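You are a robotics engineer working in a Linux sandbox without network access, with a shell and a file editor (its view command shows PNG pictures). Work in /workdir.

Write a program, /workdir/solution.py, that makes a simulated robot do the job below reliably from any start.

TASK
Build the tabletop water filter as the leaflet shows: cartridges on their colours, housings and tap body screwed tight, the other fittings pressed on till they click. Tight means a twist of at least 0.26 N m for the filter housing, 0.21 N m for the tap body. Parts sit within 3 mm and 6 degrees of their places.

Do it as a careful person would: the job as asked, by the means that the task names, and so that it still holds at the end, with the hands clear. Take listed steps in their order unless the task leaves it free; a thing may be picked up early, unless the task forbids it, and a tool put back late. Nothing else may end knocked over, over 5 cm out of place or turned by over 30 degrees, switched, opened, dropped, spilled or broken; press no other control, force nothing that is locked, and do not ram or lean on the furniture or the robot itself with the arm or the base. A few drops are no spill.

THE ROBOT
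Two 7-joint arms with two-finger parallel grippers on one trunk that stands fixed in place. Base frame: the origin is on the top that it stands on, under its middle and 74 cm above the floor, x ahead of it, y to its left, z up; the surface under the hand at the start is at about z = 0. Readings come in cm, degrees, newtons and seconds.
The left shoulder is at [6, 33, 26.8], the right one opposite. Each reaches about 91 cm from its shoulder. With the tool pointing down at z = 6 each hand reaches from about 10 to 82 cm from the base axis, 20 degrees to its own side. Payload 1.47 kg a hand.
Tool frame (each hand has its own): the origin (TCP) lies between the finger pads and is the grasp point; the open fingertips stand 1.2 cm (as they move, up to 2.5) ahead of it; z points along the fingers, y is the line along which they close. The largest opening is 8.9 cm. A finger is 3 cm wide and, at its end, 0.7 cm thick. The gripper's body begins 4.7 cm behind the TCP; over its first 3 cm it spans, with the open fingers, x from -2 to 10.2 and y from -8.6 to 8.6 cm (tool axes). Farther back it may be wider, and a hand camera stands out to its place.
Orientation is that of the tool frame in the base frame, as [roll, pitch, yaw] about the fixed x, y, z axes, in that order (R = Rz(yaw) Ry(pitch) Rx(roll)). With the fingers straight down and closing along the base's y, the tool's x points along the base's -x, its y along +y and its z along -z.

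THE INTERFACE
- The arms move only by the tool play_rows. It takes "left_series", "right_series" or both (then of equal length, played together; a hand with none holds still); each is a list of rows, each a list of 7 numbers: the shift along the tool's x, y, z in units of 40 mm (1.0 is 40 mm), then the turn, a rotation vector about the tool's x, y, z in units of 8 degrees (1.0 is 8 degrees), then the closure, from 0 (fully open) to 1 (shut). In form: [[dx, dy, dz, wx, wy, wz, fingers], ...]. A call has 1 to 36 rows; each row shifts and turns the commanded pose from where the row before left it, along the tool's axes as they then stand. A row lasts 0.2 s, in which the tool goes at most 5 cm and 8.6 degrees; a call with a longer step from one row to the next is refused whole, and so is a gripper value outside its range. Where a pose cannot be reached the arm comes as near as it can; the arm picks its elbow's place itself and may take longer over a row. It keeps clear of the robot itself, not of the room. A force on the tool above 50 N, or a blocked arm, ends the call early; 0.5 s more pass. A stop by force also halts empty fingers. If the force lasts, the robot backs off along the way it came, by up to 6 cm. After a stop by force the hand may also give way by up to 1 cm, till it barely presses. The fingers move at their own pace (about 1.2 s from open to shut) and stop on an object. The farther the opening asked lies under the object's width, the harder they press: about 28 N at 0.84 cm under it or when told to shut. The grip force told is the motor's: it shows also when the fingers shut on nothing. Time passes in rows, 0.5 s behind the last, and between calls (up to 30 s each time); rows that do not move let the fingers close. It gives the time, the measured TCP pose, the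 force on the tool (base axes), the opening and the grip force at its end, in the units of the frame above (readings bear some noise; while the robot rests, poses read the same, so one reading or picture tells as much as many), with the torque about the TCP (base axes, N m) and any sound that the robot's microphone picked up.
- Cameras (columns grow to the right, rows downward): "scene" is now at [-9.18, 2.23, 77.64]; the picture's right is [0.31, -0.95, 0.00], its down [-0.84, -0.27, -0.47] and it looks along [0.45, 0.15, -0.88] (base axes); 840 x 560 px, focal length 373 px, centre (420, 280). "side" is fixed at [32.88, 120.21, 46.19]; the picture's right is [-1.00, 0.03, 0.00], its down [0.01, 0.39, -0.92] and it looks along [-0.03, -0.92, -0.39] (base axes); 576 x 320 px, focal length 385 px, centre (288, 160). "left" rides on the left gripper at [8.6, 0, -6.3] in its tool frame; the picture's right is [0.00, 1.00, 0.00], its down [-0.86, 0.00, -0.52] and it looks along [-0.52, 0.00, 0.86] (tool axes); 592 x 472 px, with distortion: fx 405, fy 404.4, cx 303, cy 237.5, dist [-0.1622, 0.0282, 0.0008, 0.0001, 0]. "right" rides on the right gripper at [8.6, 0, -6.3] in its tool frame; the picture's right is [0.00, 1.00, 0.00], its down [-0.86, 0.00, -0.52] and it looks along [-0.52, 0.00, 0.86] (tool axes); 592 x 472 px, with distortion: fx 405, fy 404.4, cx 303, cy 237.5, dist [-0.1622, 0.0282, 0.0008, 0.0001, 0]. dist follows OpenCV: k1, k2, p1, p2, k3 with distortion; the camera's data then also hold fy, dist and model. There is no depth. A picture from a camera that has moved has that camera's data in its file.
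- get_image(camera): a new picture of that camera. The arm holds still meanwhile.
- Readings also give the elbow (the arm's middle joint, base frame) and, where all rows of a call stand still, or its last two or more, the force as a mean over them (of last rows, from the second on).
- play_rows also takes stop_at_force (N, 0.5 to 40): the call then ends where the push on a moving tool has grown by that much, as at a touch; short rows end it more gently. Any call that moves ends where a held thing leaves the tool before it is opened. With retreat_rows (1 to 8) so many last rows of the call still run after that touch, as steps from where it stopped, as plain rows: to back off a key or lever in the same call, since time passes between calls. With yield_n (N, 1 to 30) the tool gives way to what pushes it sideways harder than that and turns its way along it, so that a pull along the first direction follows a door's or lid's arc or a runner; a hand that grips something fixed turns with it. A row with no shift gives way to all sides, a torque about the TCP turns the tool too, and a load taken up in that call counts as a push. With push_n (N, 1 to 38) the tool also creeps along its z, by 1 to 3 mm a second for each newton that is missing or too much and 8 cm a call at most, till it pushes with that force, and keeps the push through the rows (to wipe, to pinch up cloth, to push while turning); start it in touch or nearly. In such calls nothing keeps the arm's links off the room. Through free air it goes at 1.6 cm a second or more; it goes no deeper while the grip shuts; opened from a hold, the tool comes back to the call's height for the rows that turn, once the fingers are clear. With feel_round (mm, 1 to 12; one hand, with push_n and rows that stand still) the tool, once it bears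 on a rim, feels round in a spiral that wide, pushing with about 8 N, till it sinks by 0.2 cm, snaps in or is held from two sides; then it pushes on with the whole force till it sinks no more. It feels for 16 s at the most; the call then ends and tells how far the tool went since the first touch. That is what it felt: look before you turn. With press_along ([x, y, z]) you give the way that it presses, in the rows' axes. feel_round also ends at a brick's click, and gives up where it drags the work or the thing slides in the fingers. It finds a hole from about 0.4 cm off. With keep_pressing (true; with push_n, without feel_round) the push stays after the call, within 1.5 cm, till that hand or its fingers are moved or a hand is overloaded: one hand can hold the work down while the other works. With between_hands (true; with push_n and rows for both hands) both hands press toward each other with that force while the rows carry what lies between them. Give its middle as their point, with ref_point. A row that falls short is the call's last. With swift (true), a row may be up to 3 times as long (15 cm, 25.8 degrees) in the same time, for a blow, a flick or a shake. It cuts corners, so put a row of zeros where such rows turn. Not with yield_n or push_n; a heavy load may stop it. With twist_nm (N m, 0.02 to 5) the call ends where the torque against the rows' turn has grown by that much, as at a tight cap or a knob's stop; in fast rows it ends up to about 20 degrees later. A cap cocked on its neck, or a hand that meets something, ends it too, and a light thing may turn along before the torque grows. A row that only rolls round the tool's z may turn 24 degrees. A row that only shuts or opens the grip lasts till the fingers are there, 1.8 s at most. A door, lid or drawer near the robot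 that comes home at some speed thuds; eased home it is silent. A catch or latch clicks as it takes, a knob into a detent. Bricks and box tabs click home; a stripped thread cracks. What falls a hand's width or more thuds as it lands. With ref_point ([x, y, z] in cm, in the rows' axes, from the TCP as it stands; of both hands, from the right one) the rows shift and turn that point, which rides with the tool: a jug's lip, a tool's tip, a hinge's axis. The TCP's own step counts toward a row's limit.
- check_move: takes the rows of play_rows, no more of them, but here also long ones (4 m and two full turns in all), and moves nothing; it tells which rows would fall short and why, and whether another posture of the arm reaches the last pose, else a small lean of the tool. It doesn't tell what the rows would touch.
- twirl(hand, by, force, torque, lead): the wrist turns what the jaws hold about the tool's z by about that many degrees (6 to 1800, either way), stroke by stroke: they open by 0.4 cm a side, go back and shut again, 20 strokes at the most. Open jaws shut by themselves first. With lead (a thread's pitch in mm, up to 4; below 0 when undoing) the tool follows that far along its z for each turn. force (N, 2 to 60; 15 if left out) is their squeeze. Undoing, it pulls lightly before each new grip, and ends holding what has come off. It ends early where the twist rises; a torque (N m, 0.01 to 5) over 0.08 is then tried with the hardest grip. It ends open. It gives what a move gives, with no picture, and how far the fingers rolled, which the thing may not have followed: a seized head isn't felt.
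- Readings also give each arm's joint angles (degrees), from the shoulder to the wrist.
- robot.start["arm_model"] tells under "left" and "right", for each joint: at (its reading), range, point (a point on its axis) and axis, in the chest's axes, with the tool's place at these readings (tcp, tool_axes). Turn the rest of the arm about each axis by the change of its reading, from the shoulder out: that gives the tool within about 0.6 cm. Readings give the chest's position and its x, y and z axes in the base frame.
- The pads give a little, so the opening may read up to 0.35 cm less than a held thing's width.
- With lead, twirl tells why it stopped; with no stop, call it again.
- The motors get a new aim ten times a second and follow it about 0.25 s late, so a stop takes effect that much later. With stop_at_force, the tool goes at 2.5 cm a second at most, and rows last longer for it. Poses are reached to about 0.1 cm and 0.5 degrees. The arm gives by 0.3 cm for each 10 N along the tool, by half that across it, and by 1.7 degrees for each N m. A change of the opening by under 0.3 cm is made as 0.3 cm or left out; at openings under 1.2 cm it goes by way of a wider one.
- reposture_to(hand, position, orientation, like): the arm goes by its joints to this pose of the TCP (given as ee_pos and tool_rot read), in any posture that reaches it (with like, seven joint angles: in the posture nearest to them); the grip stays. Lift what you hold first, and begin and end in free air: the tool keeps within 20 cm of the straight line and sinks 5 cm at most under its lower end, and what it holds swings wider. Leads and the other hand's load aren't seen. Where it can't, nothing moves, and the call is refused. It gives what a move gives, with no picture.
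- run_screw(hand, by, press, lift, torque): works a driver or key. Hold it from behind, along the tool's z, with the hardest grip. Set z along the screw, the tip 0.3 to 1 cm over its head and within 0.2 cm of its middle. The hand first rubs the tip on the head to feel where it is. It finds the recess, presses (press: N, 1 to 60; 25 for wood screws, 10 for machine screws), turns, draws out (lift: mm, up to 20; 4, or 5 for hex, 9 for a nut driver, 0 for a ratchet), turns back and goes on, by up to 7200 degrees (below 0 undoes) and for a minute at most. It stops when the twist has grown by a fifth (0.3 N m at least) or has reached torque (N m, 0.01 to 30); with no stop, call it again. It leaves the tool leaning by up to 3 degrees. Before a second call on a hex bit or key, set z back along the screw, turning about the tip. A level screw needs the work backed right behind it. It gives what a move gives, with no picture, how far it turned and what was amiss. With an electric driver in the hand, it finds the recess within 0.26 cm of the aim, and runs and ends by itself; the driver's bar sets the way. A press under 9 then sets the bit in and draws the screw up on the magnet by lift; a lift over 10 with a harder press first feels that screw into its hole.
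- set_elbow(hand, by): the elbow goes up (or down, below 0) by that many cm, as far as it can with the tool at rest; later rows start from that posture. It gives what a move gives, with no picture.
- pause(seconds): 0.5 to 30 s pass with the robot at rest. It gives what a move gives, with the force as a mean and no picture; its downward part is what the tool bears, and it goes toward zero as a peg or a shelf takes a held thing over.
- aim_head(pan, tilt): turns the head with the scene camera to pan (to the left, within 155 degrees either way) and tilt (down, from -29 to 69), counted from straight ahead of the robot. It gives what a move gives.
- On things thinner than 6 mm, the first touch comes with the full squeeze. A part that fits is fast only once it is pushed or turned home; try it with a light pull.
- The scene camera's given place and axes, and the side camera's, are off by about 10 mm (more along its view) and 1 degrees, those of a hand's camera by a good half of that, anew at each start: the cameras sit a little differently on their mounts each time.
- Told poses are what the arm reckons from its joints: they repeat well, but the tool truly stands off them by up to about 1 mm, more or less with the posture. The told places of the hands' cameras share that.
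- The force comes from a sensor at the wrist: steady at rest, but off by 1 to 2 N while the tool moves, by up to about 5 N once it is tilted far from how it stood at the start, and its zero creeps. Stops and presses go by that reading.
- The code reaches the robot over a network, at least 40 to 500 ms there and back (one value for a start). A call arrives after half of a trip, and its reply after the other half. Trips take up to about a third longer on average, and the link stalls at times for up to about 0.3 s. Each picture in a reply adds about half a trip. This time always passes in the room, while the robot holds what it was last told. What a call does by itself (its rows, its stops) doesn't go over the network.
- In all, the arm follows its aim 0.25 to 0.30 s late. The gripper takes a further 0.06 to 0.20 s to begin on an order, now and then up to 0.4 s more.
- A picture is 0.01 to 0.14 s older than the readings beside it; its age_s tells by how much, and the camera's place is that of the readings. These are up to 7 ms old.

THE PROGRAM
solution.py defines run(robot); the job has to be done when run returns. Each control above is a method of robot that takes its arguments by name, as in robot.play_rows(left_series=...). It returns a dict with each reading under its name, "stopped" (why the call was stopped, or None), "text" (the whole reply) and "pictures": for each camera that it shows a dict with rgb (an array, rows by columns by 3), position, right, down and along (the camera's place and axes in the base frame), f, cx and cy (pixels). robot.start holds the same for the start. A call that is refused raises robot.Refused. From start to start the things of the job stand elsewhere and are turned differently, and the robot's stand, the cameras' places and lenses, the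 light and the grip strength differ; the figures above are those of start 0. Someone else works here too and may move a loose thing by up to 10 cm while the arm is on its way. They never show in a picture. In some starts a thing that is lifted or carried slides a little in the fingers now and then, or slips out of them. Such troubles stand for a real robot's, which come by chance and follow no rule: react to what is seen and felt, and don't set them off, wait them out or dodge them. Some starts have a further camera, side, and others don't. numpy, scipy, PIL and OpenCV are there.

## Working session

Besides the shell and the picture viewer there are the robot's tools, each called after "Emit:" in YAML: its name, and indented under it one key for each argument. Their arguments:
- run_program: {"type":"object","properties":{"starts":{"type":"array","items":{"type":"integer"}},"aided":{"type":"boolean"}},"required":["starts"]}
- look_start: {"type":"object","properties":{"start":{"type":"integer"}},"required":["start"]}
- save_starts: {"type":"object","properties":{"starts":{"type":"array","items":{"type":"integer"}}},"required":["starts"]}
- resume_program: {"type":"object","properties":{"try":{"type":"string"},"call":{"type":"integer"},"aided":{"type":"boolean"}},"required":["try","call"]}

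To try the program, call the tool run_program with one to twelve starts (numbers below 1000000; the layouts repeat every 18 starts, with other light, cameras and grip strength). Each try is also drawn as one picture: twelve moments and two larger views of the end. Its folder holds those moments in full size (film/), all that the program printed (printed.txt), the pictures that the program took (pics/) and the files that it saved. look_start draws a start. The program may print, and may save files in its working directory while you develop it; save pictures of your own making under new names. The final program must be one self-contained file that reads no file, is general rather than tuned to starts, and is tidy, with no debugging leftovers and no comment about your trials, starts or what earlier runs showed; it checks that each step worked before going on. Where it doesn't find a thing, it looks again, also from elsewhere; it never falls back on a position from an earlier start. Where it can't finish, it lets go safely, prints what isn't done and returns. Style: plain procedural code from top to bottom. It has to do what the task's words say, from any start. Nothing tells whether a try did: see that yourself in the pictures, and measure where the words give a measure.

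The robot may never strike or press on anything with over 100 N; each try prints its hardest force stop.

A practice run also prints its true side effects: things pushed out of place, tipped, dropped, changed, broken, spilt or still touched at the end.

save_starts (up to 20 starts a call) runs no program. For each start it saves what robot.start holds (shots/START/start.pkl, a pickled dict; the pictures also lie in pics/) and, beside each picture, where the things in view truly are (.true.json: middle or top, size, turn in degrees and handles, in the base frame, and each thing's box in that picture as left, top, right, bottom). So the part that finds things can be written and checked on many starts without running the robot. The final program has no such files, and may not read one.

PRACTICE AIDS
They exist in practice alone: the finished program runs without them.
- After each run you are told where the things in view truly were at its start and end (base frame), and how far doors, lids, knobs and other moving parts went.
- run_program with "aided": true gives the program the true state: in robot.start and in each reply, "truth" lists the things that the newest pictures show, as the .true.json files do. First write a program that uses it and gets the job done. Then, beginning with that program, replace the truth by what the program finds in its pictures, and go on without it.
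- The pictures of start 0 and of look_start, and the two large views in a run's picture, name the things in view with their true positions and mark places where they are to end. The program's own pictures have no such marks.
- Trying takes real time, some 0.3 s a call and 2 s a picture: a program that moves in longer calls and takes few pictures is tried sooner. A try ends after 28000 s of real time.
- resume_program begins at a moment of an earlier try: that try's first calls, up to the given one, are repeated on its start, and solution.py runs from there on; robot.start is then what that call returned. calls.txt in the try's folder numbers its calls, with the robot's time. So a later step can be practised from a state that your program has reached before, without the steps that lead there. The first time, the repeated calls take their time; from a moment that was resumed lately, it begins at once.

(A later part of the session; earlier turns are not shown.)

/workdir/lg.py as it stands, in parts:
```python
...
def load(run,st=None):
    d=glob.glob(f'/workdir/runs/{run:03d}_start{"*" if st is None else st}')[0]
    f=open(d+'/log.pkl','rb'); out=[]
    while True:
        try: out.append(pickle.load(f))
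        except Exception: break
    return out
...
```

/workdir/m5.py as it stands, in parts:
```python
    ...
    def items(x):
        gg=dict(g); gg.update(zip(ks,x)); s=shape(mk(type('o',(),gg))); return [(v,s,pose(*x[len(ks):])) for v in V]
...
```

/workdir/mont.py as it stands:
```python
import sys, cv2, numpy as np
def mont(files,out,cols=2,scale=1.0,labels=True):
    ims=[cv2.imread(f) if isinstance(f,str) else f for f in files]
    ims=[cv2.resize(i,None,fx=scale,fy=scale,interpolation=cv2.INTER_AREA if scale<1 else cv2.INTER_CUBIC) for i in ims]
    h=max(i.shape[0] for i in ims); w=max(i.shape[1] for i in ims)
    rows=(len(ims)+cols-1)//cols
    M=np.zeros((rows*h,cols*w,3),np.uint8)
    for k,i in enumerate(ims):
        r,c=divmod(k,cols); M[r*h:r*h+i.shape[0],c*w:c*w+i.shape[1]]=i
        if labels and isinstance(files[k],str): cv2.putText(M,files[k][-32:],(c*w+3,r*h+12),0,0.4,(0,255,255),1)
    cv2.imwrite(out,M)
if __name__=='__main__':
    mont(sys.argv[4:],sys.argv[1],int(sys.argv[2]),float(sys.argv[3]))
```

View /workdir/runs/015_start49/film.png

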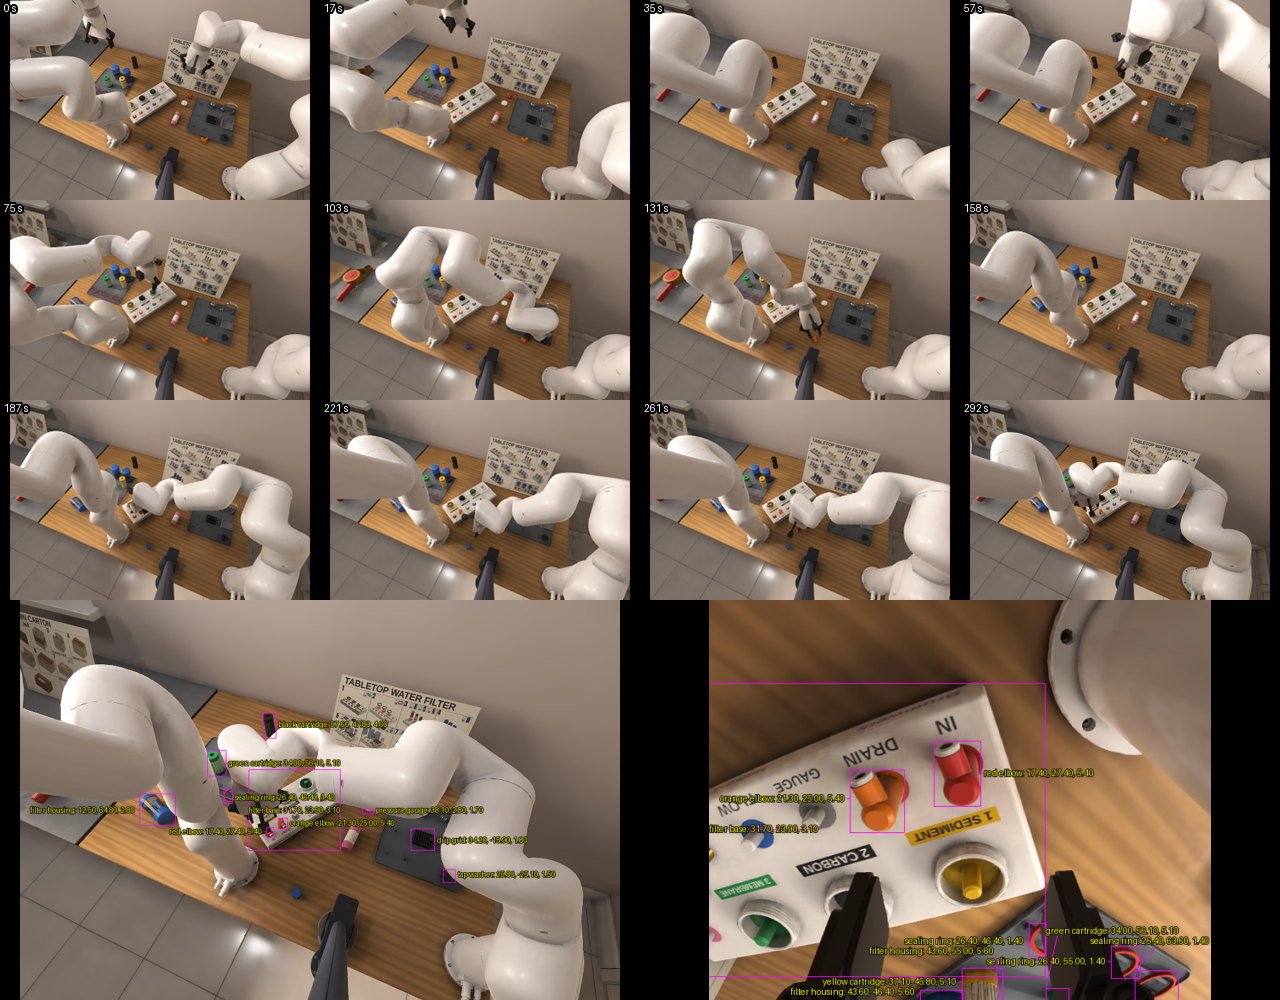

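```bash
cd /workdir; cat > t61.py <<'E'
import glob,pickle,re,collections
C=collections.Counter()
for f in sorted(glob.glob('runs/*/log.pkl')):
    with open(f,'rb') as h:
        while True:
            try: x=pickle.load(h)
            except Exception: break
            r=x[2]
            if isinstance(r,str): C['REF '+re.sub(r'[-\d.]+','#',r)[:150]]+=1
            elif r.get('stopped'): C[re.sub(r'[-\d.]+','#',r['stopped']).replace('left hand','H').replace('right hand','H')[:190]]+=1
for k,v in C.most_common(): print(v,k)
E
timeout 500 python3 t61.py; cat src/40_shapes.py | head -150
```

```text
537 stopped in row # (H): the force on the tool changed by as much as was asked; the commanded pose now lies on the row's line, as far along as the tool got
31 stopped in row # (H): the force on the tool passed its limit at # N (the readings are from after the stop); the commanded pose is now the measured one
29 stopped in row # (H): the torque grew by the amount asked; the commanded pose is now the measured one
9 stopped in row # (H): the held thing left the tool; the commanded pose is now the measured one
7 REF it found no way there; nothing moved
5 stopped in row # (H): the arm was blocked (arm near the other arm); the commanded pose is now the measured one
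2 the twist at the wrist rose to the torque asked for
2 stopped in row # (H): it sank and bears again, or is held from two sides; the commanded pose is now the measured one
2 REF row # steps farther than a row can; nothing moved
1 stopped (H): the force on the tool passed its limit at # N (the readings are from after the stop); the commanded pose is now the measured one

# ---------------------------------------------------------------- the shapes of things
# A solid is (colour, corner points, core line); a shape is a set of convex solids.

def rod(colour, start, end, radius, end_radius=None, sides=36):
    start, end = np.array(start, float), np.array(end, float)
    axis = (end - start) / np.linalg.norm(end - start)
    across = np.cross(axis, (0, 1, 0) if abs(axis[1]) < 0.9 else (1, 0, 0))
    across /= np.linalg.norm(across)
    angles = np.arange(sides)[:, None] * 2 * np.pi / sides
    circle = np.cos(angles) * across + np.sin(angles) * np.cross(axis, across)
    return colour, np.vstack([start + radius * circle, end + (end_radius or radius) * circle]), (start, end)


def lathe(*sections, at=(0, 0)):
    """Upright round solids, each given as (colour, bottom, top, radius[, radius at the top])."""
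    return [rod(colour, (*at, bottom), (*at, top), *radii) for colour, bottom, top, *radii in sections]


def block(colour, low, high):
    corners = np.array([(x, y, z) for x in (low[0], high[0]) for y in (low[1], high[1]) for z in (low[2], high[2])], float)
    middle, half = corners.mean(axis=0), np.ptp(corners, axis=0) / 2
    along = np.where(half == half.max(), half - np.median(half), 0)
    return colour, corners, (middle - along, middle + along)


def hoop(colour, inner, outer, bottom, top, at=(0, 0), count=12):
    solids = []
    for k in range(count):
        rays = np.array([heading(360 * (k + part) / count) for part in np.linspace(0, 1, 4)])
        corners = np.vstack([rays * radius + (*at, z) for radius in (inner, outer) for z in (bottom, top)])
        solids.append((colour, corners, (corners[0], corners[3])))
    return solids


def frame(colour, length, width, wall, bottom, top, at=(0, 0)):
    (x, y), a, b = at, length / 2, width / 2
    return ([block(colour, (x - a, y + k, bottom), (x + a, y + k + wall, top)) for k in (-b, b - wall)]
            + [block(colour, (x + k, y - b, bottom), (x + k + wall, y + b, top)) for k in (-a, a - wall)])


def beneath(solid, depth):
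    """The solid, to be drawn before whatever stands on it."""
    return solid[0], solid[1], (np.array([0.0, 0.0, -depth]), np.array([0.0, 0.0, -depth - 1]))


def shape(solids):
    points = np.vstack([solid[1] for solid in solids])
    ends = np.cumsum([len(solid[1]) for solid in solids])
    middle = (points.min(axis=0) + points.max(axis=0)) / 2
    return {"points": points, "spans": list(zip(np.r_[0, ends[:-1]], ends)), "middle": middle,
            "colours": [solid[0] for solid in solids], "cores": np.array([solid[2] for solid in solids], float),
            "radius": np.linalg.norm(points - middle, axis=1).max()}


def cartridge_shape(colour, pleats):
    return shape(lathe(("hole", -0.01, 0, 0.65), (colour, 0, 1.4, 1.9), (pleats, 1.4, 7.6, 1.8),
                       (colour, 7.6, 9.2, 1.9), ("hole", 9.2, 9.21, 0.65)))


def elbow_shape(colour):
    return shape(lathe(("hole", -0.01, 0, 0.55), (colour, 0, 3.1, 0.9), (colour, 3.1, 3.4, 0.9, 0.65))
                 + [rod(colour, (0, -0.6, 2.5), (0, -1.9, 2.5), 0.7), rod("white", (0, -1.9, 2.5), (0, -2.2, 2.5), 0.6)])


def spout_shape():
    bend = [(3.35 - 3.35 * np.cos(a), 0, 7.0 + 3.35 * np.sin(a)) for a in np.radians(np.arange(0, 181, 15))]
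    path = [(0, 0, 2.6)] + bend + [(6.7, 0, 6.15)]
    return shape(lathe(("chrome", 0, 2.2, 0.98), ("chrome", 2.2, 2.6, 0.98, 0.6))
                 + [rod("chrome", a, b, 0.6, sides=16) for a, b in zip(path, path[1:])]
                 + lathe(("black", 5.1, 6.15, 0.65), at=(6.7, 0)))


TOP, DECK = 3.8, 3.75  # heights of the base's marks and of its deck
SOCKETS = {"yellow": (-11.9, 3.3), "black": (-3.4, 3.3), "green": (5.1, 3.3)}
STUBS = {"red": (-13.9, -4.2), "orange": (-9.4, -4.2), "grey": (-4.4, -4.2), "blue": (0.6, -4.2), "pink": (12.93, 3.3)}
STUD, WELL_FRAME = (5.6, -4.2), (12.3, -4.02)
PEGS = [(4.0, 8.45), (-9.0, 8.55), (-9.0, -0.4), (-9.55, -8.4), (-4.05, -8.4)]  # on the right tray; the first bears the spout


def base_marks():
    solids = []
    for colour, at in STUBS.items():
        solids += [beneath(lathe((colour, TOP, TOP + 0.02, 1.19), at=at)[0], 100)]
        solids += lathe(("white", TOP, TOP + 1.2, 0.5), ("white", TOP + 1.2, TOP + 1.32, 0.5, 0.4), at=at)
    for colour, (x, y) in SOCKETS.items():
        solids += [beneath(block(colour, (x - 2.98, -0.94, TOP), (x + 2.98, 0.14, TOP + 0.02)), 100),
                   beneath(lathe((colour, TOP, TOP + 0.05, 2.1), at=(x, y))[0], 100)]
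        solids += hoop("white", 2.1, 2.34, TOP, TOP + 1.3, (x, y))
        solids += lathe((colour, TOP, TOP + 2.15, 0.6), (colour, TOP + 2.15, TOP + 2.35, 0.6, 0.4), at=(x, y))
    return (solids + lathe(("yellow", TOP, TOP + 1.55, 0.58), at=STUD)
            + frame("deck", 7.4, 6.4, 0.3, TOP, TOP + 0.5, WELL_FRAME))


def tray_shape(fittings):
    corners = np.array([(*(heading(a)[:2] * 1.3 + np.sign(heading(a)[:2]) * 11.35), z)
                        for a in np.arange(5, 360, 10) for z in (0, 0.5)])
    rim = [beneath(solid, 100) for solid in frame("tray", 25.1, 25.1, 0.4, 0.5, 0.8)]
    return shape([beneath(("tray", corners, None), 200)] + rim + fittings)


def grid_shape(bottom):
    slits = [block("hole", (x - 0.19, -2.08, 1.41), (x + 0.19, 2.08, 1.42)) for x in 0.68 * np.arange(-3.5, 4)]
    plate = block("black", (-2.83, -2.36, bottom), (2.83, 2.36, 1.42))
    return shape([beneath(plate, 50)] + [beneath(slit, 25) for slit in slits]
                 + lathe(("black", 1.42, 2.62, 0.62), ("rim", 2.62, 2.63, 0.57), at=(2.06, 0)))


def finger_shape(width):
    tip, solids = fingertip(width) - 0.2, []
    for side in (-1, 1):
        for colour, back, thick, ahead in (("finger", 3.8, 0.72, 0), ("deck", 7.0, 1.1, 0.9), ("deck", 9.0, 3.5, 4.5)):
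            inner, outer = sorted((side * width / 2, side * (width / 2 + thick)))
            solids.append(block(colour, (-1.45, inner, tip - back), (1.45, outer, tip - ahead)))
    return shape(solids)


SHAPES = {
    "base": shape([beneath(block("deck", (-16.4, -7.7, 0), (16.6, 7.3, DECK)), 200)] + base_marks()),
    "marks": shape(base_marks()),
    "socket": shape(lathe(("white", 0.4, 1.35, 2.3))),
    "ring tray": tray_shape([block("tray", (-11.8, y - 0.25, 0.5), (11.8, y + 0.25, 1.2)) for y in (-10.05, -7.65)]),
    "peg tray": tray_shape([block("tray", (6.45, y - 0.25, 0.5), (11.05, y + 0.25, 1.2)) for y in (-9.7, -8.1)]
                           + lathe(("grey", 0.5, 5.55, 0.69), at=(10.7, 8.55))
                           + [lathe(("grey", 0.5, 1.55, 0.48), at=at)[0] for at in PEGS]),
    "ring": shape(hoop("red", 2.49, 2.8, 0, 0.42, count=24)),
    "yellow cartridge": cartridge_shape("yellow", "pleats"),
    "black cartridge": cartridge_shape("black", "black"),
    "green cartridge": cartridge_shape("green", "pleats"),
    "housing": shape(lathe(("blue", 0, 1.35, 2.78), ("clear", 1.35, 7.3, 2.7), ("blue", 7.3, 9.65, 2.8),
                           ("blue", 9.65, 10.2, 2.8, 2.1))),
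    "drip well": shape(frame("grey", 6.54, 5.54, 0.3, 0, 1.56) + frame("rim", 6.55, 5.55, 0.19, 1.69, 1.74)
                       + [beneath(block("grey", (-3.27, -2.77, 0), (3.27, 2.77, 0.1)), 50)]),
    "tap washer": shape(lathe(("black", 0, 0.46, 1.9), ("black", 0.46, 0.6, 1.9, 1.76), ("face", 0.6, 0.61, 1.76),
                              ("bore", 0.61, 0.62, 0.66))),
    "mineral cartridge": shape(lathe(("hole", -0.01, 0, 0.52), ("pink", 0, 2.4, 1.6), ("white", 2.4, 6.4, 1.61),
                                     ("pink", 6.4, 7.8, 1.6), ("pink", 7.8, 8.4, 1.6, 1.07))),
    "drip grid": grid_shape(0),
    "seated drip grid": grid_shape(1.4),
    "tap body": shape(lathe(("hole", -0.01, 0, 0.7), ("chrome", 0, 4.63, 1.4), ("chrome", 4.63, 5.0, 1.4, 1.07),
                            ("yellow", 5.0, 6.3, 0.5))),
    "flow knob": shape(lathe(("hole", -0.01, 0, 0.52), ("blue", 0, 1.95, 1.4), ("blue", 1.95, 2.24, 1.4, 1.12))),
    "gauge": shape(lathe(("hole", -0.01, 0, 0.52), ("yellow", 0, 1.8, 0.88), ("chrome", 1.8, 3.25, 2.0),
                         ("chrome", 3.25, 3.41, 2.0, 1.89), ("face", 3.41, 3.42, 1.89))),
    "orange elbow": elbow_shape("orange"),
    "red elbow": elbow_shape("red"),
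    "spout": spout_shape(),
}
```

```bash
cd /workdir; cat src/50_see.py src/60_find.py
```

```text
# ---------------------------------------------------------------- seeing

WIDTH, HEIGHT = 720, 560  # of a picture without its distortion
MOUNT = np.array([[0, -0.8558, -0.5173, 8.62], [1, 0, 0, 0], [0, -0.5173, 0.8558, -6.35], [0, 0, 0, 1]])

COLOURS = {  # hue, saturation, its spread along and across, brightness, its spread as a logarithm
    "red": (1, 0.62, 0.16, 0.06, 0.50, 0.6), "orange": (24, 0.80, 0.10, 0.05, 0.58, 0.6),
    "yellow": (43, 0.78, 0.14, 0.06, 0.52, 0.7), "green": (141, 0.54, 0.14, 0.07, 0.35, 0.8),
    "blue": (220, 0.65, 0.14, 0.06, 0.42, 0.8), "pink": (-21, 0.44, 0.09, 0.05, 0.52, 0.6),
    "wood": (31, 0.46, 0.10, 0.04, 0.48, 0.5), "tray": (214, 0.14, 0.045, 0.035, 0.32, 0.4),
    "black": (20, 0.05, 0.14, 0.10, 0.12, 0.55), "grey": (20, 0.01, 0.06, 0.04, 0.33, 0.35),
    "white": (30, 0.04, 0.08, 0.05, 0.74, 0.28)}
WOOD = (1.3, 1.0, 0.685)  # red, green and blue of the table in white light
CONTRAST = {"black": -1, "hole": -1, "finger": -1, "white": 1, "rim": 1}  # darker or lighter than what is beside it


def colour_shares(pixels):
    """For pixels (..., 3), the chance of each of COLOURS (..., 11)."""
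    red, green, blue = np.moveaxis(np.asarray(pixels, np.float32), -1, 0)[..., None]
    value = np.maximum(np.maximum(red, green), blue) + 3
    a, b = (red - (green + blue) / 2) / value, (green - blue) * 0.866 / value
    stretch = (value - 3 - np.minimum(np.minimum(red, green), blue)) / value / (np.hypot(a, b) + 1e-6)
    a, b = a * stretch, b * stretch
    hue, saturation, along, across, light, spread = np.array(list(COLOURS.values()), np.float32).T
    cos, sin = np.cos(np.radians(hue)), np.sin(np.radians(hue))
    miss = (((a * cos + b * sin - saturation) / along) ** 2 + ((b * cos - a * sin) / across) ** 2
            + ((np.log(value / 255) - np.log(light)) / spread) ** 2)
    chance = (1 + miss / 8) ** -4
    return chance / (chance.sum(axis=-1, keepdims=True) + 0.02)


def make_view(hand, picture):
    lens = np.array([[picture["f"], 0, picture["cx"]], [0, picture["fy"], picture["cy"]], [0, 0, 1]])
    pinhole = np.array([[picture["f"], 0, WIDTH / 2], [0, picture["f"], HEIGHT / 2], [0, 0, 1]])
    x, y = cv2.initUndistortRectifyMap(lens, np.array(picture["dist"]), None, pinhole, (WIDTH, HEIGHT), cv2.CV_32FC1)
    rows, columns = picture["rgb"].shape[:2]
    image = cv2.GaussianBlur(cv2.remap(picture["rgb"], x, y, cv2.INTER_CUBIC, borderMode=cv2.BORDER_REPLICATE), (0, 0), 0.6)
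    eye = shift(*picture["position"])
    eye[:3, :3] = Rotation.from_matrix(np.array([picture["right"], picture["down"], picture["along"]]).T).as_matrix()
    return {"hand": hand, "told": eye @ inverse(MOUNT), "read": read_pose(hand), "opening": opening(hand),
            "focal": picture["f"], "image": image, "filled": (x > 3) & (x < columns - 4) & (y > 3) & (y < rows - 4)}


def look(hand):
    view = make_view(hand, S["robot"].get_image(camera=hand)["pictures"][hand])
    S["views"] = S["views"][-19:] + [view]
    S["fine"][hand] = tool_of(view)
    return view


def tool_of(view):
    """The tool's pose at a picture: the camera's told place is finer than the reading, but has a steady bias."""
    bias = S[view["hand"]]["bias"]
    pose = bias @ view["told"]
    pose[:3, 3] = view["told"][:3, 3] + bias[:3, 3]
    return pose


def camera(view):
    return tool_of(view) @ S[view["hand"]]["mount"]


def before(view, pose):
    """The pose in the camera's own frame."""
    return inverse(camera(view)) @ pose


def project(view, seen, points):
    """The pixels of a thing's points, given the thing's pose in the camera's frame."""
    points = carry(seen, points)
    return points[..., :2] / np.maximum(points[..., 2:], 0.5) * view["focal"] + (WIDTH / 2, HEIGHT / 2)


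def on_level(view, pixels, height):
    """Where the pixels' rays meet a level plane."""
    eye = camera(view)
    rays = np.c_[(pixels - (WIDTH / 2, HEIGHT / 2)) / view["focal"], np.ones(len(pixels))] @ eye[:3, :3].T
    return eye[:3, 3] + rays * ((height - eye[2, 3]) / np.minimum(rays[:, 2:], -1e-3))


def pick(image, pixels):
    spots = np.round(pixels).astype(int)
    return image[np.clip(spots[..., 1], 0, image.shape[0] - 1), np.clip(spots[..., 0], 0, image.shape[1] - 1)]


def middle(form, pose):
    return carry(pose, form["middle"])


def in_sight(view, form, pose):
    seen = before(view, pose)
    depth = middle(form, seen)[2]
    off = np.abs(project(view, seen, form["middle"]) - (WIDTH / 2, HEIGHT / 2)) - (WIDTH / 2, HEIGHT / 2)
    return depth > 2 and off.max() < form["radius"] * view["focal"] / depth


def paint(mask, view, form, seen, value):
    pixels = np.clip(project(view, seen, form["points"]), -3000, 3000).astype(np.int32)
    for first, last in form["spans"]:
        cv2.fillConvexPoly(mask, cv2.convexHull(pixels[first:last]), value)


def open_part(view, hiders=(), fingers=True):
    """The pixels that show neither the fingers nor any of the hiders (shape, pose)."""
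    hidden = np.zeros((HEIGHT, WIDTH), np.uint8)
    if fingers:
        paint(hidden, view, finger_shape(view["opening"]), inverse(S[view["hand"]]["mount"]), 1)
        hidden = cv2.dilate(hidden, np.ones((S[view["hand"]]["finger margin"],) * 2, np.uint8))
    for form, pose in hiders:
        if in_sight(view, form, pose):
            paint(hidden, view, form, before(view, pose), 1)
    return view["filled"] & (cv2.dilate(hidden, np.ones((5, 5), np.uint8)) == 0)


def outline(view, form, seen, most=300):
    """Points on a shape's visible edges, their outward normals in the picture and the colours inside of them."""
    pixels = np.clip(project(view, seen, form["points"]), -3000, 3000).astype(np.float32)
    eye, start, run = inverse(seen)[:3, 3], form["cores"][:, 0], form["cores"][:, 1] - form["cores"][:, 0]
    part = np.clip(((eye - start) * run).sum(axis=1) / ((run ** 2).sum(axis=1) + 1e-9), 0.002, 0.998)
    distance = np.linalg.norm(start + part[:, None] * run - eye, axis=1)
    labels, sides = np.zeros((HEIGHT, WIDTH), np.uint8), []
    for k in np.argsort(-distance):
        first, last = form["spans"][k]
        hull = cv2.convexHull(pixels[first:last], returnPoints=False).ravel() + first
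        cv2.fillConvexPoly(labels, (pixels[hull] * 16).astype(np.int32), int(k + 1), shift=4)
        sides.append((hull, np.append(hull[1:], hull[0]), np.full(len(hull), k)))
    tail, head, solid = np.hstack(sides)
    step = pixels[head] - pixels[tail]
    length = np.linalg.norm(step, axis=1) + 1e-6
    total = np.cumsum(length)
    along = np.arange(0, total[-1], max(1.5, total[-1] / 12 / most))
    side = np.searchsorted(total, along)
    part = (1 - (total[side] - along) / length[side])[:, None]
    normals = step[side, ::-1] * (1, -1) / length[side, None]
    spots, solid = pixels[tail[side]] + part * step[side], solid[side]
    colours = np.array([""] + form["colours"])
    inner, outer = pick(labels, spots - 1.4 * normals), pick(labels, spots + 1.8 * normals)
    keep = np.flatnonzero((inner == solid + 1) & (colours[inner] != colours[outer]) & (colours[inner] != "deck")
                          & (np.r_[np.inf, distance][outer] > distance[solid]) & pick(view["filled"], spots))
    keep = keep[np.linspace(0, len(keep) - 1, min(most, len(keep))).astype(int)]
    points = form["points"][tail[side]] * (1 - part) + form["points"][head[side]] * part
    return points[keep], normals[keep], colours[inner[keep]]


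def edges(view, spots, normals, colours, reach):
    """Along each normal: where edges lie and how well each suits the colour inside of it."""
    steps = np.arange(-reach - 2, reach + 2.5)
    lines = (spots[:, None] + steps[:, None] * normals[:, None]).astype(np.float32)
    beside = (normals[:, None, ::-1] * (0.8, -0.8)).astype(np.float32)
    samples = sum(cv2.remap(view["image"], lines + k * beside, None, cv2.INTER_LINEAR).astype(np.float32)
                  for k in (-1, 1)) * (0.5 / S[view["hand"]]["white"])
    slope = np.linalg.norm(samples[:, 2:] - samples[:, :-2], axis=2)
    left, peak, right = slope[:, :-2], slope[:, 1:-1], slope[:, 2:]
    offsets = steps[2:-2] + np.clip(0.5 * (left - right) / np.minimum(left - 2 * peak + right, -1e-6), -0.5, 0.5)
    light = samples.mean(axis=2)
    sharp = (peak / (light[:, 2:-2] + 30) / 0.16) ** 2
    contrast = np.array([CONTRAST.get(colour, 0) for colour in colours])[:, None]
    suits = np.where(contrast * (light[:, :-4] - light[:, 4:]) < 0, 0.1, 1.0)
    for k, colour in enumerate(list(COLOURS)[:6]):
        rows = colours == colour
        if rows.any():
            share = colour_shares(samples[rows])[..., k]
            suits[rows] = np.clip(0.25 + 2 * (share[:, :-4] - share[:, 4:]), 0.1, 1)
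    return offsets, ((peak >= left) & (peak > right)) * suits * sharp / (1 + sharp)


def align(items, slack, reaches):
    """Finds the changes that lay shapes on the pictures' edges.

    An item is (view, mask, shape, a function from the changes to the shape's pose in the camera's frame).
    Returns the changes, their spread, and for each item how many points were seen and how many lie on an edge.
    """
    change, stiffness = np.zeros(len(slack)), np.diag(np.asarray(slack, float) ** -2)
    spread, tally = np.array(slack, float), np.zeros((len(items), 2))
    for reach in reaches:
        found = []
        for k, (view, mask, form, seen) in enumerate(items):
            points, normals, colours = outline(view, form, seen(change), 500 if form["radius"] > 10 else 250)
            spots = project(view, seen(change), points)
            keep = pick(mask, spots)
            if keep.sum() > 5:
                points, normals, spots = points[keep], normals[keep], spots[keep]
                moves = [((project(view, seen(change + 1e-3 * step), points) - spots) * normals).sum(axis=1) / 1e-3
                         for step in np.eye(len(slack))]
                found.append((np.array(moves).T, *edges(view, spots, normals, colours[keep], reach), np.full(len(spots), k)))
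        if not found:
            break
        moves, offsets, strengths, owner = (np.concatenate(column) for column in zip(*found))
        step = np.zeros(len(slack))
        for blur in np.geomspace(reach * 0.6, max(0.7, reach * 0.2), 7):
            pull = strengths * np.exp(-0.5 * ((offsets - (moves @ step)[:, None]) / blur) ** 2)
            total = pull.sum(axis=1)
            weighted = moves.T * (total / (total + 0.2) / blur ** 2 / 8)
            aim = (pull * offsets).sum(axis=1) / (total + 1e-9)
            step = np.linalg.solve(weighted @ moves + stiffness, weighted @ aim - stiffness @ change)
        change = change + step
        spread = np.sqrt(np.diag(np.linalg.inv(weighted @ moves + stiffness)))
        support = (strengths * np.exp(-0.5 * (offsets - (moves @ step)[:, None]) ** 2 / 1.2 ** 2)).max(axis=1)
        tally = np.array([np.bincount(owner, weights, len(items)) for weights in (None, support)]).T
    return change, spread, tally


def refine(sights, form, pose, axes, slack, reaches=(8, 4, 2)):
    """Fits one thing to the (view, mask) sights; slack is its freedom along and about the given axes.

    Returns the pose, the share of its outline that lies on edges, and the spread of the result.
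    """
    def changed(change):
        return nudged(axes, change) @ inverse(axes) @ pose

    items = [(view, mask, form, lambda change, back=inverse(camera(view)): back @ changed(change)) for view, mask in sights]
    change, spread, tally = align(items, slack, reaches)
    return changed(change), tally[:, 1].sum() / (tally[:, 0].sum() + 15), spread


def learn_cast(hand, views, spots, colour):
    """Finds the colour cast of a hand's camera from spots of a known colour, if enough of them are well exposed."""
    pixels = np.vstack([pick(view["image"], shown[pick(open_part(view), shown)]) + 1.0
                        for view in views for shown in [project(view, before(view, np.eye(4)), spots)]])
    casts = pixels / pixels[:, 1:2] / colour
    good = (np.abs(np.log(casts / S[hand]["white"])).max(axis=1) < 0.25) & (pixels.max(axis=1) < 245)
    if good.sum() > 30:
        S[hand]["white"] = np.median(casts[good], axis=0).astype(np.float32)
        for view in views:
            view.pop("shares", None)


def calibrate(hand, views, base):
    """Finds how the camera sits on the hand from pictures of the fingers and of the base; returns the base's pose."""
    def mount(change):
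        return nudged(np.eye(4), change[:6] + start) @ MOUNT

    S[hand]["bias"] = nudged(np.eye(4), np.median(
        [np.r_[view["read"][:3, 3] - view["told"][:3, 3], turn_vector(view["read"] @ inverse(view["told"]))]
         for view in views], axis=0))
    fingers = [(view, view["filled"], finger_shape(view["opening"]), lambda change: inverse(mount(change)))
               for view in views[-4:]]
    bases = [(view, open_part(view), SHAPES["base"],
              lambda change, pose=tool_of(view): inverse(pose @ mount(change)) @ nudged(base, change[6:]))
             for view in views if in_sight(view, SHAPES["base"], base)]
    plain = {**views[-1], "image": np.max([view["image"] for view in views], axis=0)}  # the fingers alone stay dark
    guesses = []
    for offset in product((-0.6, 0, 0.6), (-0.6, 0, 0.6), (-1, 0, 1)):
        start = np.r_[MOUNT[:3, :3] @ offset, 0, 0, 0]
        change, _, tally = align([(plain, *fingers[-1][1:])], [1] * 3 + [0.01] * 3, (30, 15, 8, 4))
        guesses.append((tally[0, 1] / (tally[0, 0] + 15), start + change))
    start = max(guesses, key=lambda guess: guess[0])[1]
    change = align(bases + fingers, [0.3, 0.3, 0.3, 1, 1, 0.01, 0.8, 0.8, 0.05, 0.05, 0.05, 3], (22, 14, 10, 8, 6))[0]
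    start, base = start + change[:6], nudged(base, change[6:])
    change, _, tally = align(bases + fingers, [0.3, 0.3, 0.3, 1, 1, 0.6, 0.3, 0.3, 0.05, 0.05, 0.05, 1], (6, 4, 4, 2, 2))
    S[hand]["mount"], S[hand]["finger margin"], base = mount(change), 9, nudged(base, change[6:])
    return base, tally[:len(bases), 1].sum() / (tally[:len(bases), 0].sum() + 15)

# ---------------------------------------------------------------- finding things

def resting(kind, tilt, spin=0):
    """A thing's rest on the ground, spun about its own axis and then tipped over toward +x."""
    pose = turn((0, 1, 0), tilt) @ turn(UP, spin)
    return shift(*-middle(SHAPES[kind], pose)[:2], -lowest(kind, pose)) @ pose


def lowest(kind, pose):
    return carry(pose, SHAPES[kind]["points"])[:, 2].min()


STANDING, LYING, ELBOW_LYING = [(0, 0)], [(90, 0)], [(90, 6), (90, 174)]
LOOKS = {  # a telling colour, where on the thing it is, the size of that patch, and the rests as tilt and spin
    "base": ("green", (*SOCKETS["green"], TOP), 1.2, STANDING),
    "housing": ("blue", (0, 0, 9), 1.5, STANDING + LYING),
    "green cartridge": ("green", (0, 0, 8.6), 1.0, STANDING + LYING),
    "yellow cartridge": ("yellow", (0, 0, 8.6), 1.0, STANDING + LYING),
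    "mineral cartridge": ("pink", (0, 0, 7.4), 0.8, STANDING + LYING),
    "ring": ("red", (0, 0, 0.2), 2.1, STANDING),
    "red elbow": ("red", (0, 0, 2), 0.7, STANDING + ELBOW_LYING),
    "orange elbow": ("orange", (0, 0, 2), 0.7, STANDING + ELBOW_LYING),
    "flow knob": ("blue", (0, 0, 1.8), 0.8, STANDING),
    "gauge": ("white", (0, 0, 3.4), 1.0, STANDING),
    "drip grid": ("black", (0, 0, 1.4), 1.5, STANDING),
    "black cartridge": ("black", (0, 0, 7), 1.2, STANDING + LYING),
    "tap washer": ("black", (0, 0, 0.5), 1.0, STANDING),
    "tap body": ("yellow", (0, 0, 5.7), 0.4, STANDING + LYING),
    "drip well": ("grey", (0, 0, 1.0), 2.0, STANDING),
    "spout": ("black", (6.7, 0, 5.6), 0.5, [(93, 91), (93, -91)]),
}
FALLEN = {  # the same for further rests that a fall may leave
    "housing": ("blue", (0, 0, 0.7), 1.5, [(180, 0)]),
    "mineral cartridge": ("pink", (0, 0, 1), 0.8, [(180, 0)]),
    "flow knob": ("blue", (0, 0, 1.1), 0.8, LYING + [(180, 0)]),
    "gauge": ("yellow", (0, 0, 0.8), 0.5, LYING + [(58, 0), (180, 0)]),
}
GROUNDS = {"ring": 1.0, "tap washer": 1.0, "base": 0.0}  # first guesses of the height at which things rest
FLAT = {"base", "ring tray", "peg tray"}  # other things stand on these
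ROUND = {"housing", "green cartridge", "yellow cartridge", "black cartridge", "mineral cartridge", "ring",
         "flow knob", "gauge", "tap washer", "tap body"}


def upright(pose):
    return pose[2, 2] > 0.9


def share_map(view, colour):
    """The chance of a colour all over the picture, at half its size."""
    if "shares" not in view:
        small = cv2.resize(view["image"], (WIDTH // 2, HEIGHT // 2), interpolation=cv2.INTER_AREA)
        small = np.minimum(small / S[view["hand"]]["white"], 255).astype(int) // 4
        codes, where = np.unique(small @ (4096, 64, 1), return_inverse=True)
        table = colour_shares(np.stack([codes // 4096, codes // 64 % 64, codes % 64], axis=1) * 4 + 2)
        view["shares"] = (table * 255).astype(np.uint8), where.reshape(small.shape[:2]).astype(np.uint16)
    table, where = view["shares"]
    return table[where, list(COLOURS).index(colour)] / np.float32(255)


def hiders(view, kind, pose, things):
    """Those of the things that are nearer to the camera than this one."""
    eye = camera(view)[:3, 3]
    distance = np.linalg.norm(middle(SHAPES[kind], pose) - eye)
    return [(SHAPES[thing["kind"]], thing["pose"]) for thing in things if thing["kind"] not in FLAT
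            and (kind in FLAT or np.linalg.norm(middle(SHAPES[thing["kind"]], thing["pose"]) - eye) < distance)]


def edge_maps(view, low, high):
    """For a window of the picture: the strength of its edges in eight directions."""
    window = view["image"][low[1]:high[1], low[0]:high[0]].astype(np.float32)
    dx, dy = (cv2.Sobel(window, -1, *order, scale=0.25) for order in ((1, 0), (0, 1)))
    xx, xy, yy = ((a * b).sum(axis=2) for a, b in ((dx, dx), (dx, dy), (dy, dy)))
    sharp = (xx + yy) / ((window.mean(axis=2) + 30) * 0.16) ** 2
    strength = sharp / (1 + sharp)
    return np.array([cv2.dilate(strength * ((c * c * xx + 2 * c * s * xy + s * s * yy) / (xx + yy + 1e-3)) ** 6, None)
                     for c, s, _ in map(heading, np.arange(8) * 22.5)], np.float32)


def slide(view, mask, form, poses, reach):
    """Slides each pose's outline over the picture by up to reach pixels; returns the best score and pose of each."""
    outlines = []
    for pose in poses:
        points, normals, colours = outline(view, form, before(view, pose), 110)
        outlines.append((project(view, before(view, pose), points), normals, colours))
    every = np.vstack([spots for spots, _, _ in outlines])
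    if len(every) < 20:
        return []
    low, high = (every.min(axis=0) - reach - 6).astype(int), (every.max(axis=0) + reach + 7).astype(int)
    inner_low, inner_high = np.maximum(low, 0), np.minimum(high, (WIDTH, HEIGHT))
    window = np.s_[inner_low[1]:inner_high[1], inner_low[0]:inner_high[0]]
    border = [(inner_low[k] - low[k], high[k] - inner_high[k]) for k in (1, 0)]
    strengths = np.pad(edge_maps(view, inner_low, inner_high) * mask[window], [(0, 0)] + border)
    shown = np.pad(mask[window], border).ravel()
    names = [colour for colour in set(form["colours"]) if colour in COLOURS]
    shares = np.array([np.pad(cv2.resize(share_map(view, colour), (WIDTH, HEIGHT))[window], border) for colour in names]
                      + [np.full(strengths.shape[1:], 0.4, np.float32)]).ravel()
    stride, size, wide = max(2, int(reach / 14)), shown.size, strengths.shape[2]
    moves = np.stack(np.meshgrid(*[np.arange(-int(reach), int(reach) + 1, stride)] * 2), axis=-1).reshape(-1, 2)
    results = []
    for pose, (spots, normals, colours) in zip(poses, outlines):
        on, inside = ((np.round(spots - low - k * normals).astype(int) @ (1, wide))[:, None] + moves @ (1, wide) for k in (0, 2))
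        direction = np.round(np.arctan2(normals[:, 1], normals[:, 0]) * 8 / np.pi).astype(int) % 8
        layer = np.array([names.index(colour) if colour in names else len(names) for colour in colours], int)
        suits = np.minimum(0.15 + 1.5 * shares[inside + size * layer[:, None]], 1)
        scores = (strengths.ravel()[on + size * direction[:, None]] * suits).sum(axis=0) / (
            0.7 * shown[on].sum(axis=0) + 0.3 * len(spots) + 5)
        centre = middle(form, pose)
        pixel = project(view, before(view, pose), form["middle"]) + moves[scores.argmax()]
        results.append((scores.max(), shift(*(on_level(view, pixel[None], centre[2])[0] - centre)) @ pose))
    return results


def settle(kind, pose, views, others, reaches=(6, 3, 2), rise=0.5, lean=0.3):
    """Fits a resting thing to all views that show it; returns its pose, the fit's quality and its spread."""
    form = SHAPES[kind]
    sights = [(view, open_part(view, hiders(view, kind, pose, others))) for view in views if in_sight(view, form, pose)]
    return refine(sights, form, pose, shift(*middle(form, pose)), [1, 1, rise, lean, lean, 10], reaches)


def best_variant(kind, pose, views, others, reaches=(6, 3, 2), rise=0.5, lean=0.3):
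    """Fits a thing, also in those poses that are easily mistaken for this one; returns the best quality and pose."""
    variants, centre = [pose], shift(*middle(SHAPES[kind], pose))
    if kind == "drip grid" or kind in ROUND and not upright(pose):
        variants.append(centre @ turn(UP, 180) @ inverse(centre) @ pose)
    if kind.endswith("elbow") and not upright(pose):
        variants += [pose @ turn(UP, roll) for roll in (-25, 25)]
    if kind == "drip grid":
        variants += [variant @ shift(slot, 0, 0) for variant in variants for slot in (-0.68, 0.68)]
    fits = [settle(kind, variant, views, others, reaches, rise, lean) for variant in variants]
    pose, quality, _ = max(fits, key=lambda fit: fit[1])
    return quality, pose


def patches(colour, size, view, mask):
    """Where the picture shows patches of a colour of about that size: (strength, pixel) pairs."""
    blur = size * view["focal"] / 2 / (camera(view)[2, 3] * 1.1)
    share = cv2.GaussianBlur(share_map(view, colour) * mask[::2, ::2], (0, 0), blur)
    span = 2 * int(blur) + 3
    rows, columns = np.nonzero((share >= cv2.dilate(share, np.ones((span, span), np.uint8))) & (share > 0.025))
    return [(share[row, column], np.array([column, row]) * 2.0) for row, column in zip(rows, columns)]


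def search(kind, looks, views, others, count=1, deck=False):
    """Looks for things of a kind that are not among the others, with deck also on the base: (quality, pose) pairs."""
    form, (colour, key, size, rests) = SHAPES[kind], looks
    known = [(SHAPES["marks" if deck and thing["kind"] == "base" else thing["kind"]], thing["pose"])
             for thing in others if thing["kind"] not in TRAYS]
    leads = []
    for view in views:
        for strength, pixel in patches(colour, size, view, open_part(view, known)):
            if any(on_ground(S["table"], on_level(view, pixel[None], height)[0]) for height in (1, key[2])):
                leads.append((strength / (1 + np.linalg.norm(pixel - (WIDTH / 2, HEIGHT / 2)) / 600), view, pixel))
    found = []
    for _, view, pixel in sorted(leads, key=lambda lead: -lead[0])[:14 * count * (1 + deck)]:
        sure = [{"kind": kind, "pose": pose} for quality, pose in found if quality > 0.55]
        if len(sure) >= count:
            break
        if not pick(open_part(view, [(form, thing["pose"]) for thing in sure], False), pixel):
            continue
        results = []
        for (tilt, spin), ground in product(rests, [GROUNDS.get(kind, 0.25), DECK][:1 + deck]):
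            step = 360 if kind in ROUND and tilt % 180 == 0 else 6 if kind == "base" else 12
            poses = [placed(0, 0, ground, yaw) @ resting(kind, tilt, spin) for yaw in range(0, 360, step)]
            spot = on_level(view, pixel[None], carry(poses[0], np.array(key))[2])[0]
            if ground < DECK or DECK in supports(kind, spot):
                poses = [shift(*(spot - carry(pose, np.array(key)))) @ pose for pose in poses]
                reach = (1.2 + 1.2 * size) * view["focal"] / np.linalg.norm(spot - camera(view)[:3, 3])
                mask = open_part(view, hiders(view, kind, poses[0], others + sure))
                results += sorted(slide(view, mask, form, poses, reach), key=lambda result: -result[0])[:2]
        for score, pose in sorted(results, key=lambda result: -result[0])[:3]:
            if score > 0.22:
                pose = settle(kind, pose, [view], others + sure, (5, 3), 0.01)[0]
                quality, pose = best_variant(kind, pose, views, others + sure, lean=6 if deck else 0.3)
                if on_ground(S["table"], middle(form, pose)):
                    found.append((quality, pose))
        found = best_apart(form, found)
    return found[:count]


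def best_apart(form, found):
    """The finds from best to worst, without those that overlap a better one."""
    kept = []
    for quality, pose in sorted(found, key=lambda find: -find[0]):
        if all(np.linalg.norm(middle(form, pose) - middle(form, other)) > 4.5 for _, other in kept):
            kept.append((quality, pose))
    return kept
```

```bash
cd /workdir; ls runs/015_start37 | head -30; python3 - <<'E'
from dv import *
L=lg.load(15,37)
for i in range(132,146):
    n,kw,r,cpu=L[i]
    if n=='get_image':
        print([ (t['name'],t['centre'],t['yaw'],t.get('foot_top_z')) for t in r['truth'] if 'tap' in t['name']]); continue
    print(i,n,len(kw.get('right_series',[])),{k:v for k,v in kw.items() if 'series' not in k},r['right_ee_pos'],r['right_tool_rot'],r['right_contact_force'],r['right_torque'],r['right_opening'],r['right_gripper_force'],(r['stopped'] or '')[:80])
print(L[138][2]['text'][:1500])
E
grep -h "twist" runs/0*/notes.txt | head -60 | tr '\n' ';'
```

```text
calls.txt
film
film.png
log.pkl
notes.txt
o
pics
printed.txt
solution.py
state0041.pkl
state0055.pkl
state0071.pkl
state0082.pkl
state0145.pkl
132 play_rows 11 {'push_n': 5, 'twist_nm': 0.273} [31.55, -1.74, 9.71] [180.0, -0.3, -23.4] [-0.7, -1.3, 6.5] [-0.07, 0.04, 0.0] 2.8 28.1 
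133 play_rows 1 {} [31.55, -1.74, 9.7] [180.0, -0.3, -23.5] [-0.1, -0.1, 0.2] [0.02, -0.02, 0.0] 3.68 0.1 
134 play_rows 7 {} [31.62, -1.95, 9.55] [179.9, -0.3, 66.3] [2.0, -1.1, 0.0] [0.04, -0.01, 0.01] 2.8 28.0 
135 play_rows 11 {'push_n': 5, 'twist_nm': 0.273} [31.53, -1.71, 9.48] [180.0, -0.3, -23.7] [1.1, 2.4, 2.9] [-0.11, 0.05, 0.01] 2.8 28.0 
136 play_rows 1 {} [31.5, -1.93, 9.26] [180.0, -0.3, -23.7] [-0.3, -0.2, 0.1] [0.03, -0.04, -0.01] 3.68 0.0 
137 play_rows 7 {} [31.6, -1.9, 9.8] [179.8, -0.2, 56.1] [0.7, -1.0, 0.4] [0.01, -0.08, 0.01] 2.76 27.4 
138 play_rows 10 {'push_n': 5, 'twist_nm': 0.273} [31.57, -1.74, 9.72] [-179.9, -0.4, -23.1] [-0.9, -2.1, 6.6] [-0.05, 0.02, 0.26] 2.76 27.5 
139 play_rows 2 {} [31.57, -1.74, 9.72] [180.0, -0.4, -23.8] [-1.2, -1.9, 6.6] [-0.06, -0.01, 0.25] 2.76 27.5 
140 play_rows 2 {} [31.58, -1.74, 9.71] [-180.0, -0.1, -24.5] [-1.6, -2.2, 6.5] [0.0, -0.07, 0.21] 2.76 28.7 
141 play_rows 2 {} [31.59, -1.74, 9.71] [180.0, -0.2, -25.3] [-1.4, -2.1, 6.8] [-0.06, 0.0, 0.29] 2.76 28.1 
142 play_rows 1 {} [31.58, -1.74, 9.71] [180.0, -0.2, -25.4] [-0.3, -0.3, 0.0] [0.05, -0.03, 0.0] 3.68 0.0 
143 play_rows 3 {} [31.56, -1.89, 9.44] [179.9, -0.1, 26.8] [-0.4, 0.0, 0.0] [0.0, -0.05, -0.01] 3.68 0.1 
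144 play_rows 2 {} [31.58, -1.92, 16.55] [180.0, -0.3, 26.6] [-0.6, 0.2, -0.1] [-0.02, -0.11, -0.01] 3.68 0.1 
[('tap washer', [31.7, -1.8, 4.0], -4.0, [3.7, 4.3])]
t: 297.7
left_ee_pos: [-11.66, 71.08, 43.99]
left_tool_rot: [-179.8, 0.0, 115.0]
left_contact_force: [0.4, -0.2, 0.3]
left_torque: [0.03, 0.07, 0.02]
left_opening: 8.88
left_gripper_force: 0.0
left_joint angles: [-109.5, -7.5, -4.7, 90.0, -0.8, 97.5, 0.7]
left_elbow: [5.09, 34.21, 56.5]
right_ee_pos: [31.57, -1.74, 9.72]
right_tool_rot: [-179.9, -0.4, -23.1]
right_contact_force: [-0.9, -2.1, 6.6]
right_torque: [-0.05, 0.02, 0.26]
right_opening: 2.76
right_gripper_force: 27.5
right_joint angles: [28.0, -0.2, 22.8, 141.2, -0.4, 38.9, 74.2]
right_elbow: [9.2, -29.0, 56.1]
right joints allow a turn about the tool's z of: [100.0, -250.0]
chest position: [0.01, -0.01, 26.8]
chest axes: [[1.0, 0.0, 0.0001], [0.0, 1.0, 0.0], [-0.0001, 0.0, 1.0]]
head pan, tilt: [-5.8, 60.8]
108 319 twirl dz 0.13 xy [-0.14 -0.08] F [-0.30 0.50 -0.30] M [-0.08 -0.06 -0.02] open 6.91 | fingers rolled: 1031.0 / strokes: 8 / stopped: the twist at the wrist rose to the torque asked for;128 430 twirl dz 0.29 xy [-0.15 0.08] F [-0.30 -0.20 0.30] M [0.02 -0.05 0] open 7.01 | fingers rolled: 0.0 / strokes: 2 / stopped: the twist at the wrist rose to the torque asked for;154 312 twist 0.06 71.3 ;155 313 twist 0.16 69.8 ;156 314 twist 0.58 67.9 ;182 386 twist 0.23 62.0 ;183 386 twist 0.24 60.1 ;184 388 twist 0.61 58.3 ;233 506 twist 0.50 49.4 ;192 401 twist 0.09 -16.4 ;193 402 twist 0.42 -18.2 ;221 478 twist 0.44 -24.5 ;261 582 twist 0.23 -25.0 ;262 583 twist 0.11 -26.6 ;263 584 twist 0.38 -28.3 ;207 480 twist 0.02 -34.1 ;208 482 twist 0.53 -35.7 ;236 566 twist 0.18 -18.2 ;237 567 twist 0.17 -19.8 ;238 568 twist 0.81 -21.4 ;286 729 twist 0.54 49.7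 ;474 1169 twist 0.19 140.3 ;475 1171 twist 0.33 138.2 ;166 343 twist 0.26 10.8 ;167 345 twist 0.29 9.00 ;168 346 twist 0.51 7.20 ;200 430 twist 0.24 0.80 ;201 431 twist 0.47 -1.10 ;238 533 twist 0.28 -9.30 ;239 534 twist 0.45 -11.2 ;419 913 twist 0.38 -152.7 ;144 305 twist 0.10 -16.1 ;145 306 twist 0.40 -18.2 ;173 380 twist 0.34 -18.0 ;210 476 twist -0.09 -25.2 ;211 477 twist 0.25 -27.1 ;212 478 twist 0.42 -28.9 ;172 428 twist 0.22 140.9 ;173 429 twist 0.23 140.0 ;174 430 twist 0.16 139.4 ;175 432 twist 0.23 138.5 ;176 433 twist 0.17 137.7 ;177 434 twist 0.26 136.5 ;178 436 twist 0.61 136.0 ;167 378 twist 0.56 -15.1 ;195 459 twist 0.53 -24.6 ;235 568 twist 0.50 -24.9 ;170 350 twist 0.39 -5.90 ;198 426 twist 0.39 -19.2 ;237 530 twist 0.01 -27.1 ;238 531 twist 0.58 -28.8 ;160 359 twist 0.26 -15.8 ;161 360 twist 0.24 -16.7 ;162 362 twist -0.11 -17.5 ;163 363 twist 0.24 -19.1 ;164 364 twist 0.48 -19.8 ;192 444 twist 0.64 -15.8 ;229 548 twist 0.65 -26.1 ;139 299 twist 0.24 -23.8 ;140 300 twist 0.20 -24.5 ;
```

```bash
cd /workdir; for f in runs/0*/notes.txt; do grep -E "^[0-9]+ [0-9]+ (twist|stroke tap|after tap body)" $f | grep -A9 -E "stroke tap.*(True|torque)" | cut -c1-150 | sed "s|^|$(echo $f | cut -c6-16) |"; done | head -50; grep -il "crack" runs/*/notes.txt runs/*/printed.txt runs/*/calls.txt
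```

```text
009_start15 181 398 stroke tap body 280 1450.1 [0.06 0 -0.10] [-0.20 0.10 0.70] [0.10 0.01 -0.14] right joints allow a turn about the tool's z of: [170.0, -270.0]
015_start37 138 298 stroke tap body 79.2 1448.2 0.80 [-0.03 0.16 -0.08] [-0.70 -2.30 7.60 -0.04 0.05 0.25] True
015_start37 139 299 twist 0.24 -23.8 
015_start37 140 300 twist 0.20 -24.5 
015_start37 141 301 twist 0.28 -25.3 
015_start37 145 305 after tap body 0.61 [-0.02 0.01 -0.05 -0.08 0.11 0.83] true None
```

```bash
cd /workdir; for f in runs/0*/notes.txt; do awk -v f=$f '/PLAN/{k=$4" "$5} /^[0-9]+ [0-9]+ twist/{printf "%s %s %s %s %s\n", substr(f,6,11),k,$1,$4,$5}' $f; done | grep -v housing; grep -h -A6 "1450.1" runs/009_start15/notes.txt | cut -c1-200
```

```text
011_start24 tap body 474 0.19 140.3
011_start24 tap body 475 0.33 138.2
011_start25 tap body 419 0.38 -152.7
015_start37 tap body 139 0.24 -23.8
015_start37 tap body 140 0.20 -24.5
015_start37 tap body 141 0.28 -25.3
181 398 stroke tap body 280 1450.1 [0.06 0 -0.10] [-0.20 0.10 0.70] [0.10 0.01 -0.14] right joints allow a turn about the tool's z of: [170.0, -270.0] / stopped in row 25 (right hand): the torque grew
184 401 base base 0.76 [-0.03 -0.05 -0.01 0 0 -0.03]
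184 401 ERROR tap body TypeError('list indices must be integers or slices, not numpy.bool') ile "solution.py", line 1859, in move
    fit(thing, way)
    ~~~^^^^^^^^^^^^
  File "solution.py", line 1799, in fit
    seated = in_place(thing, way)
```

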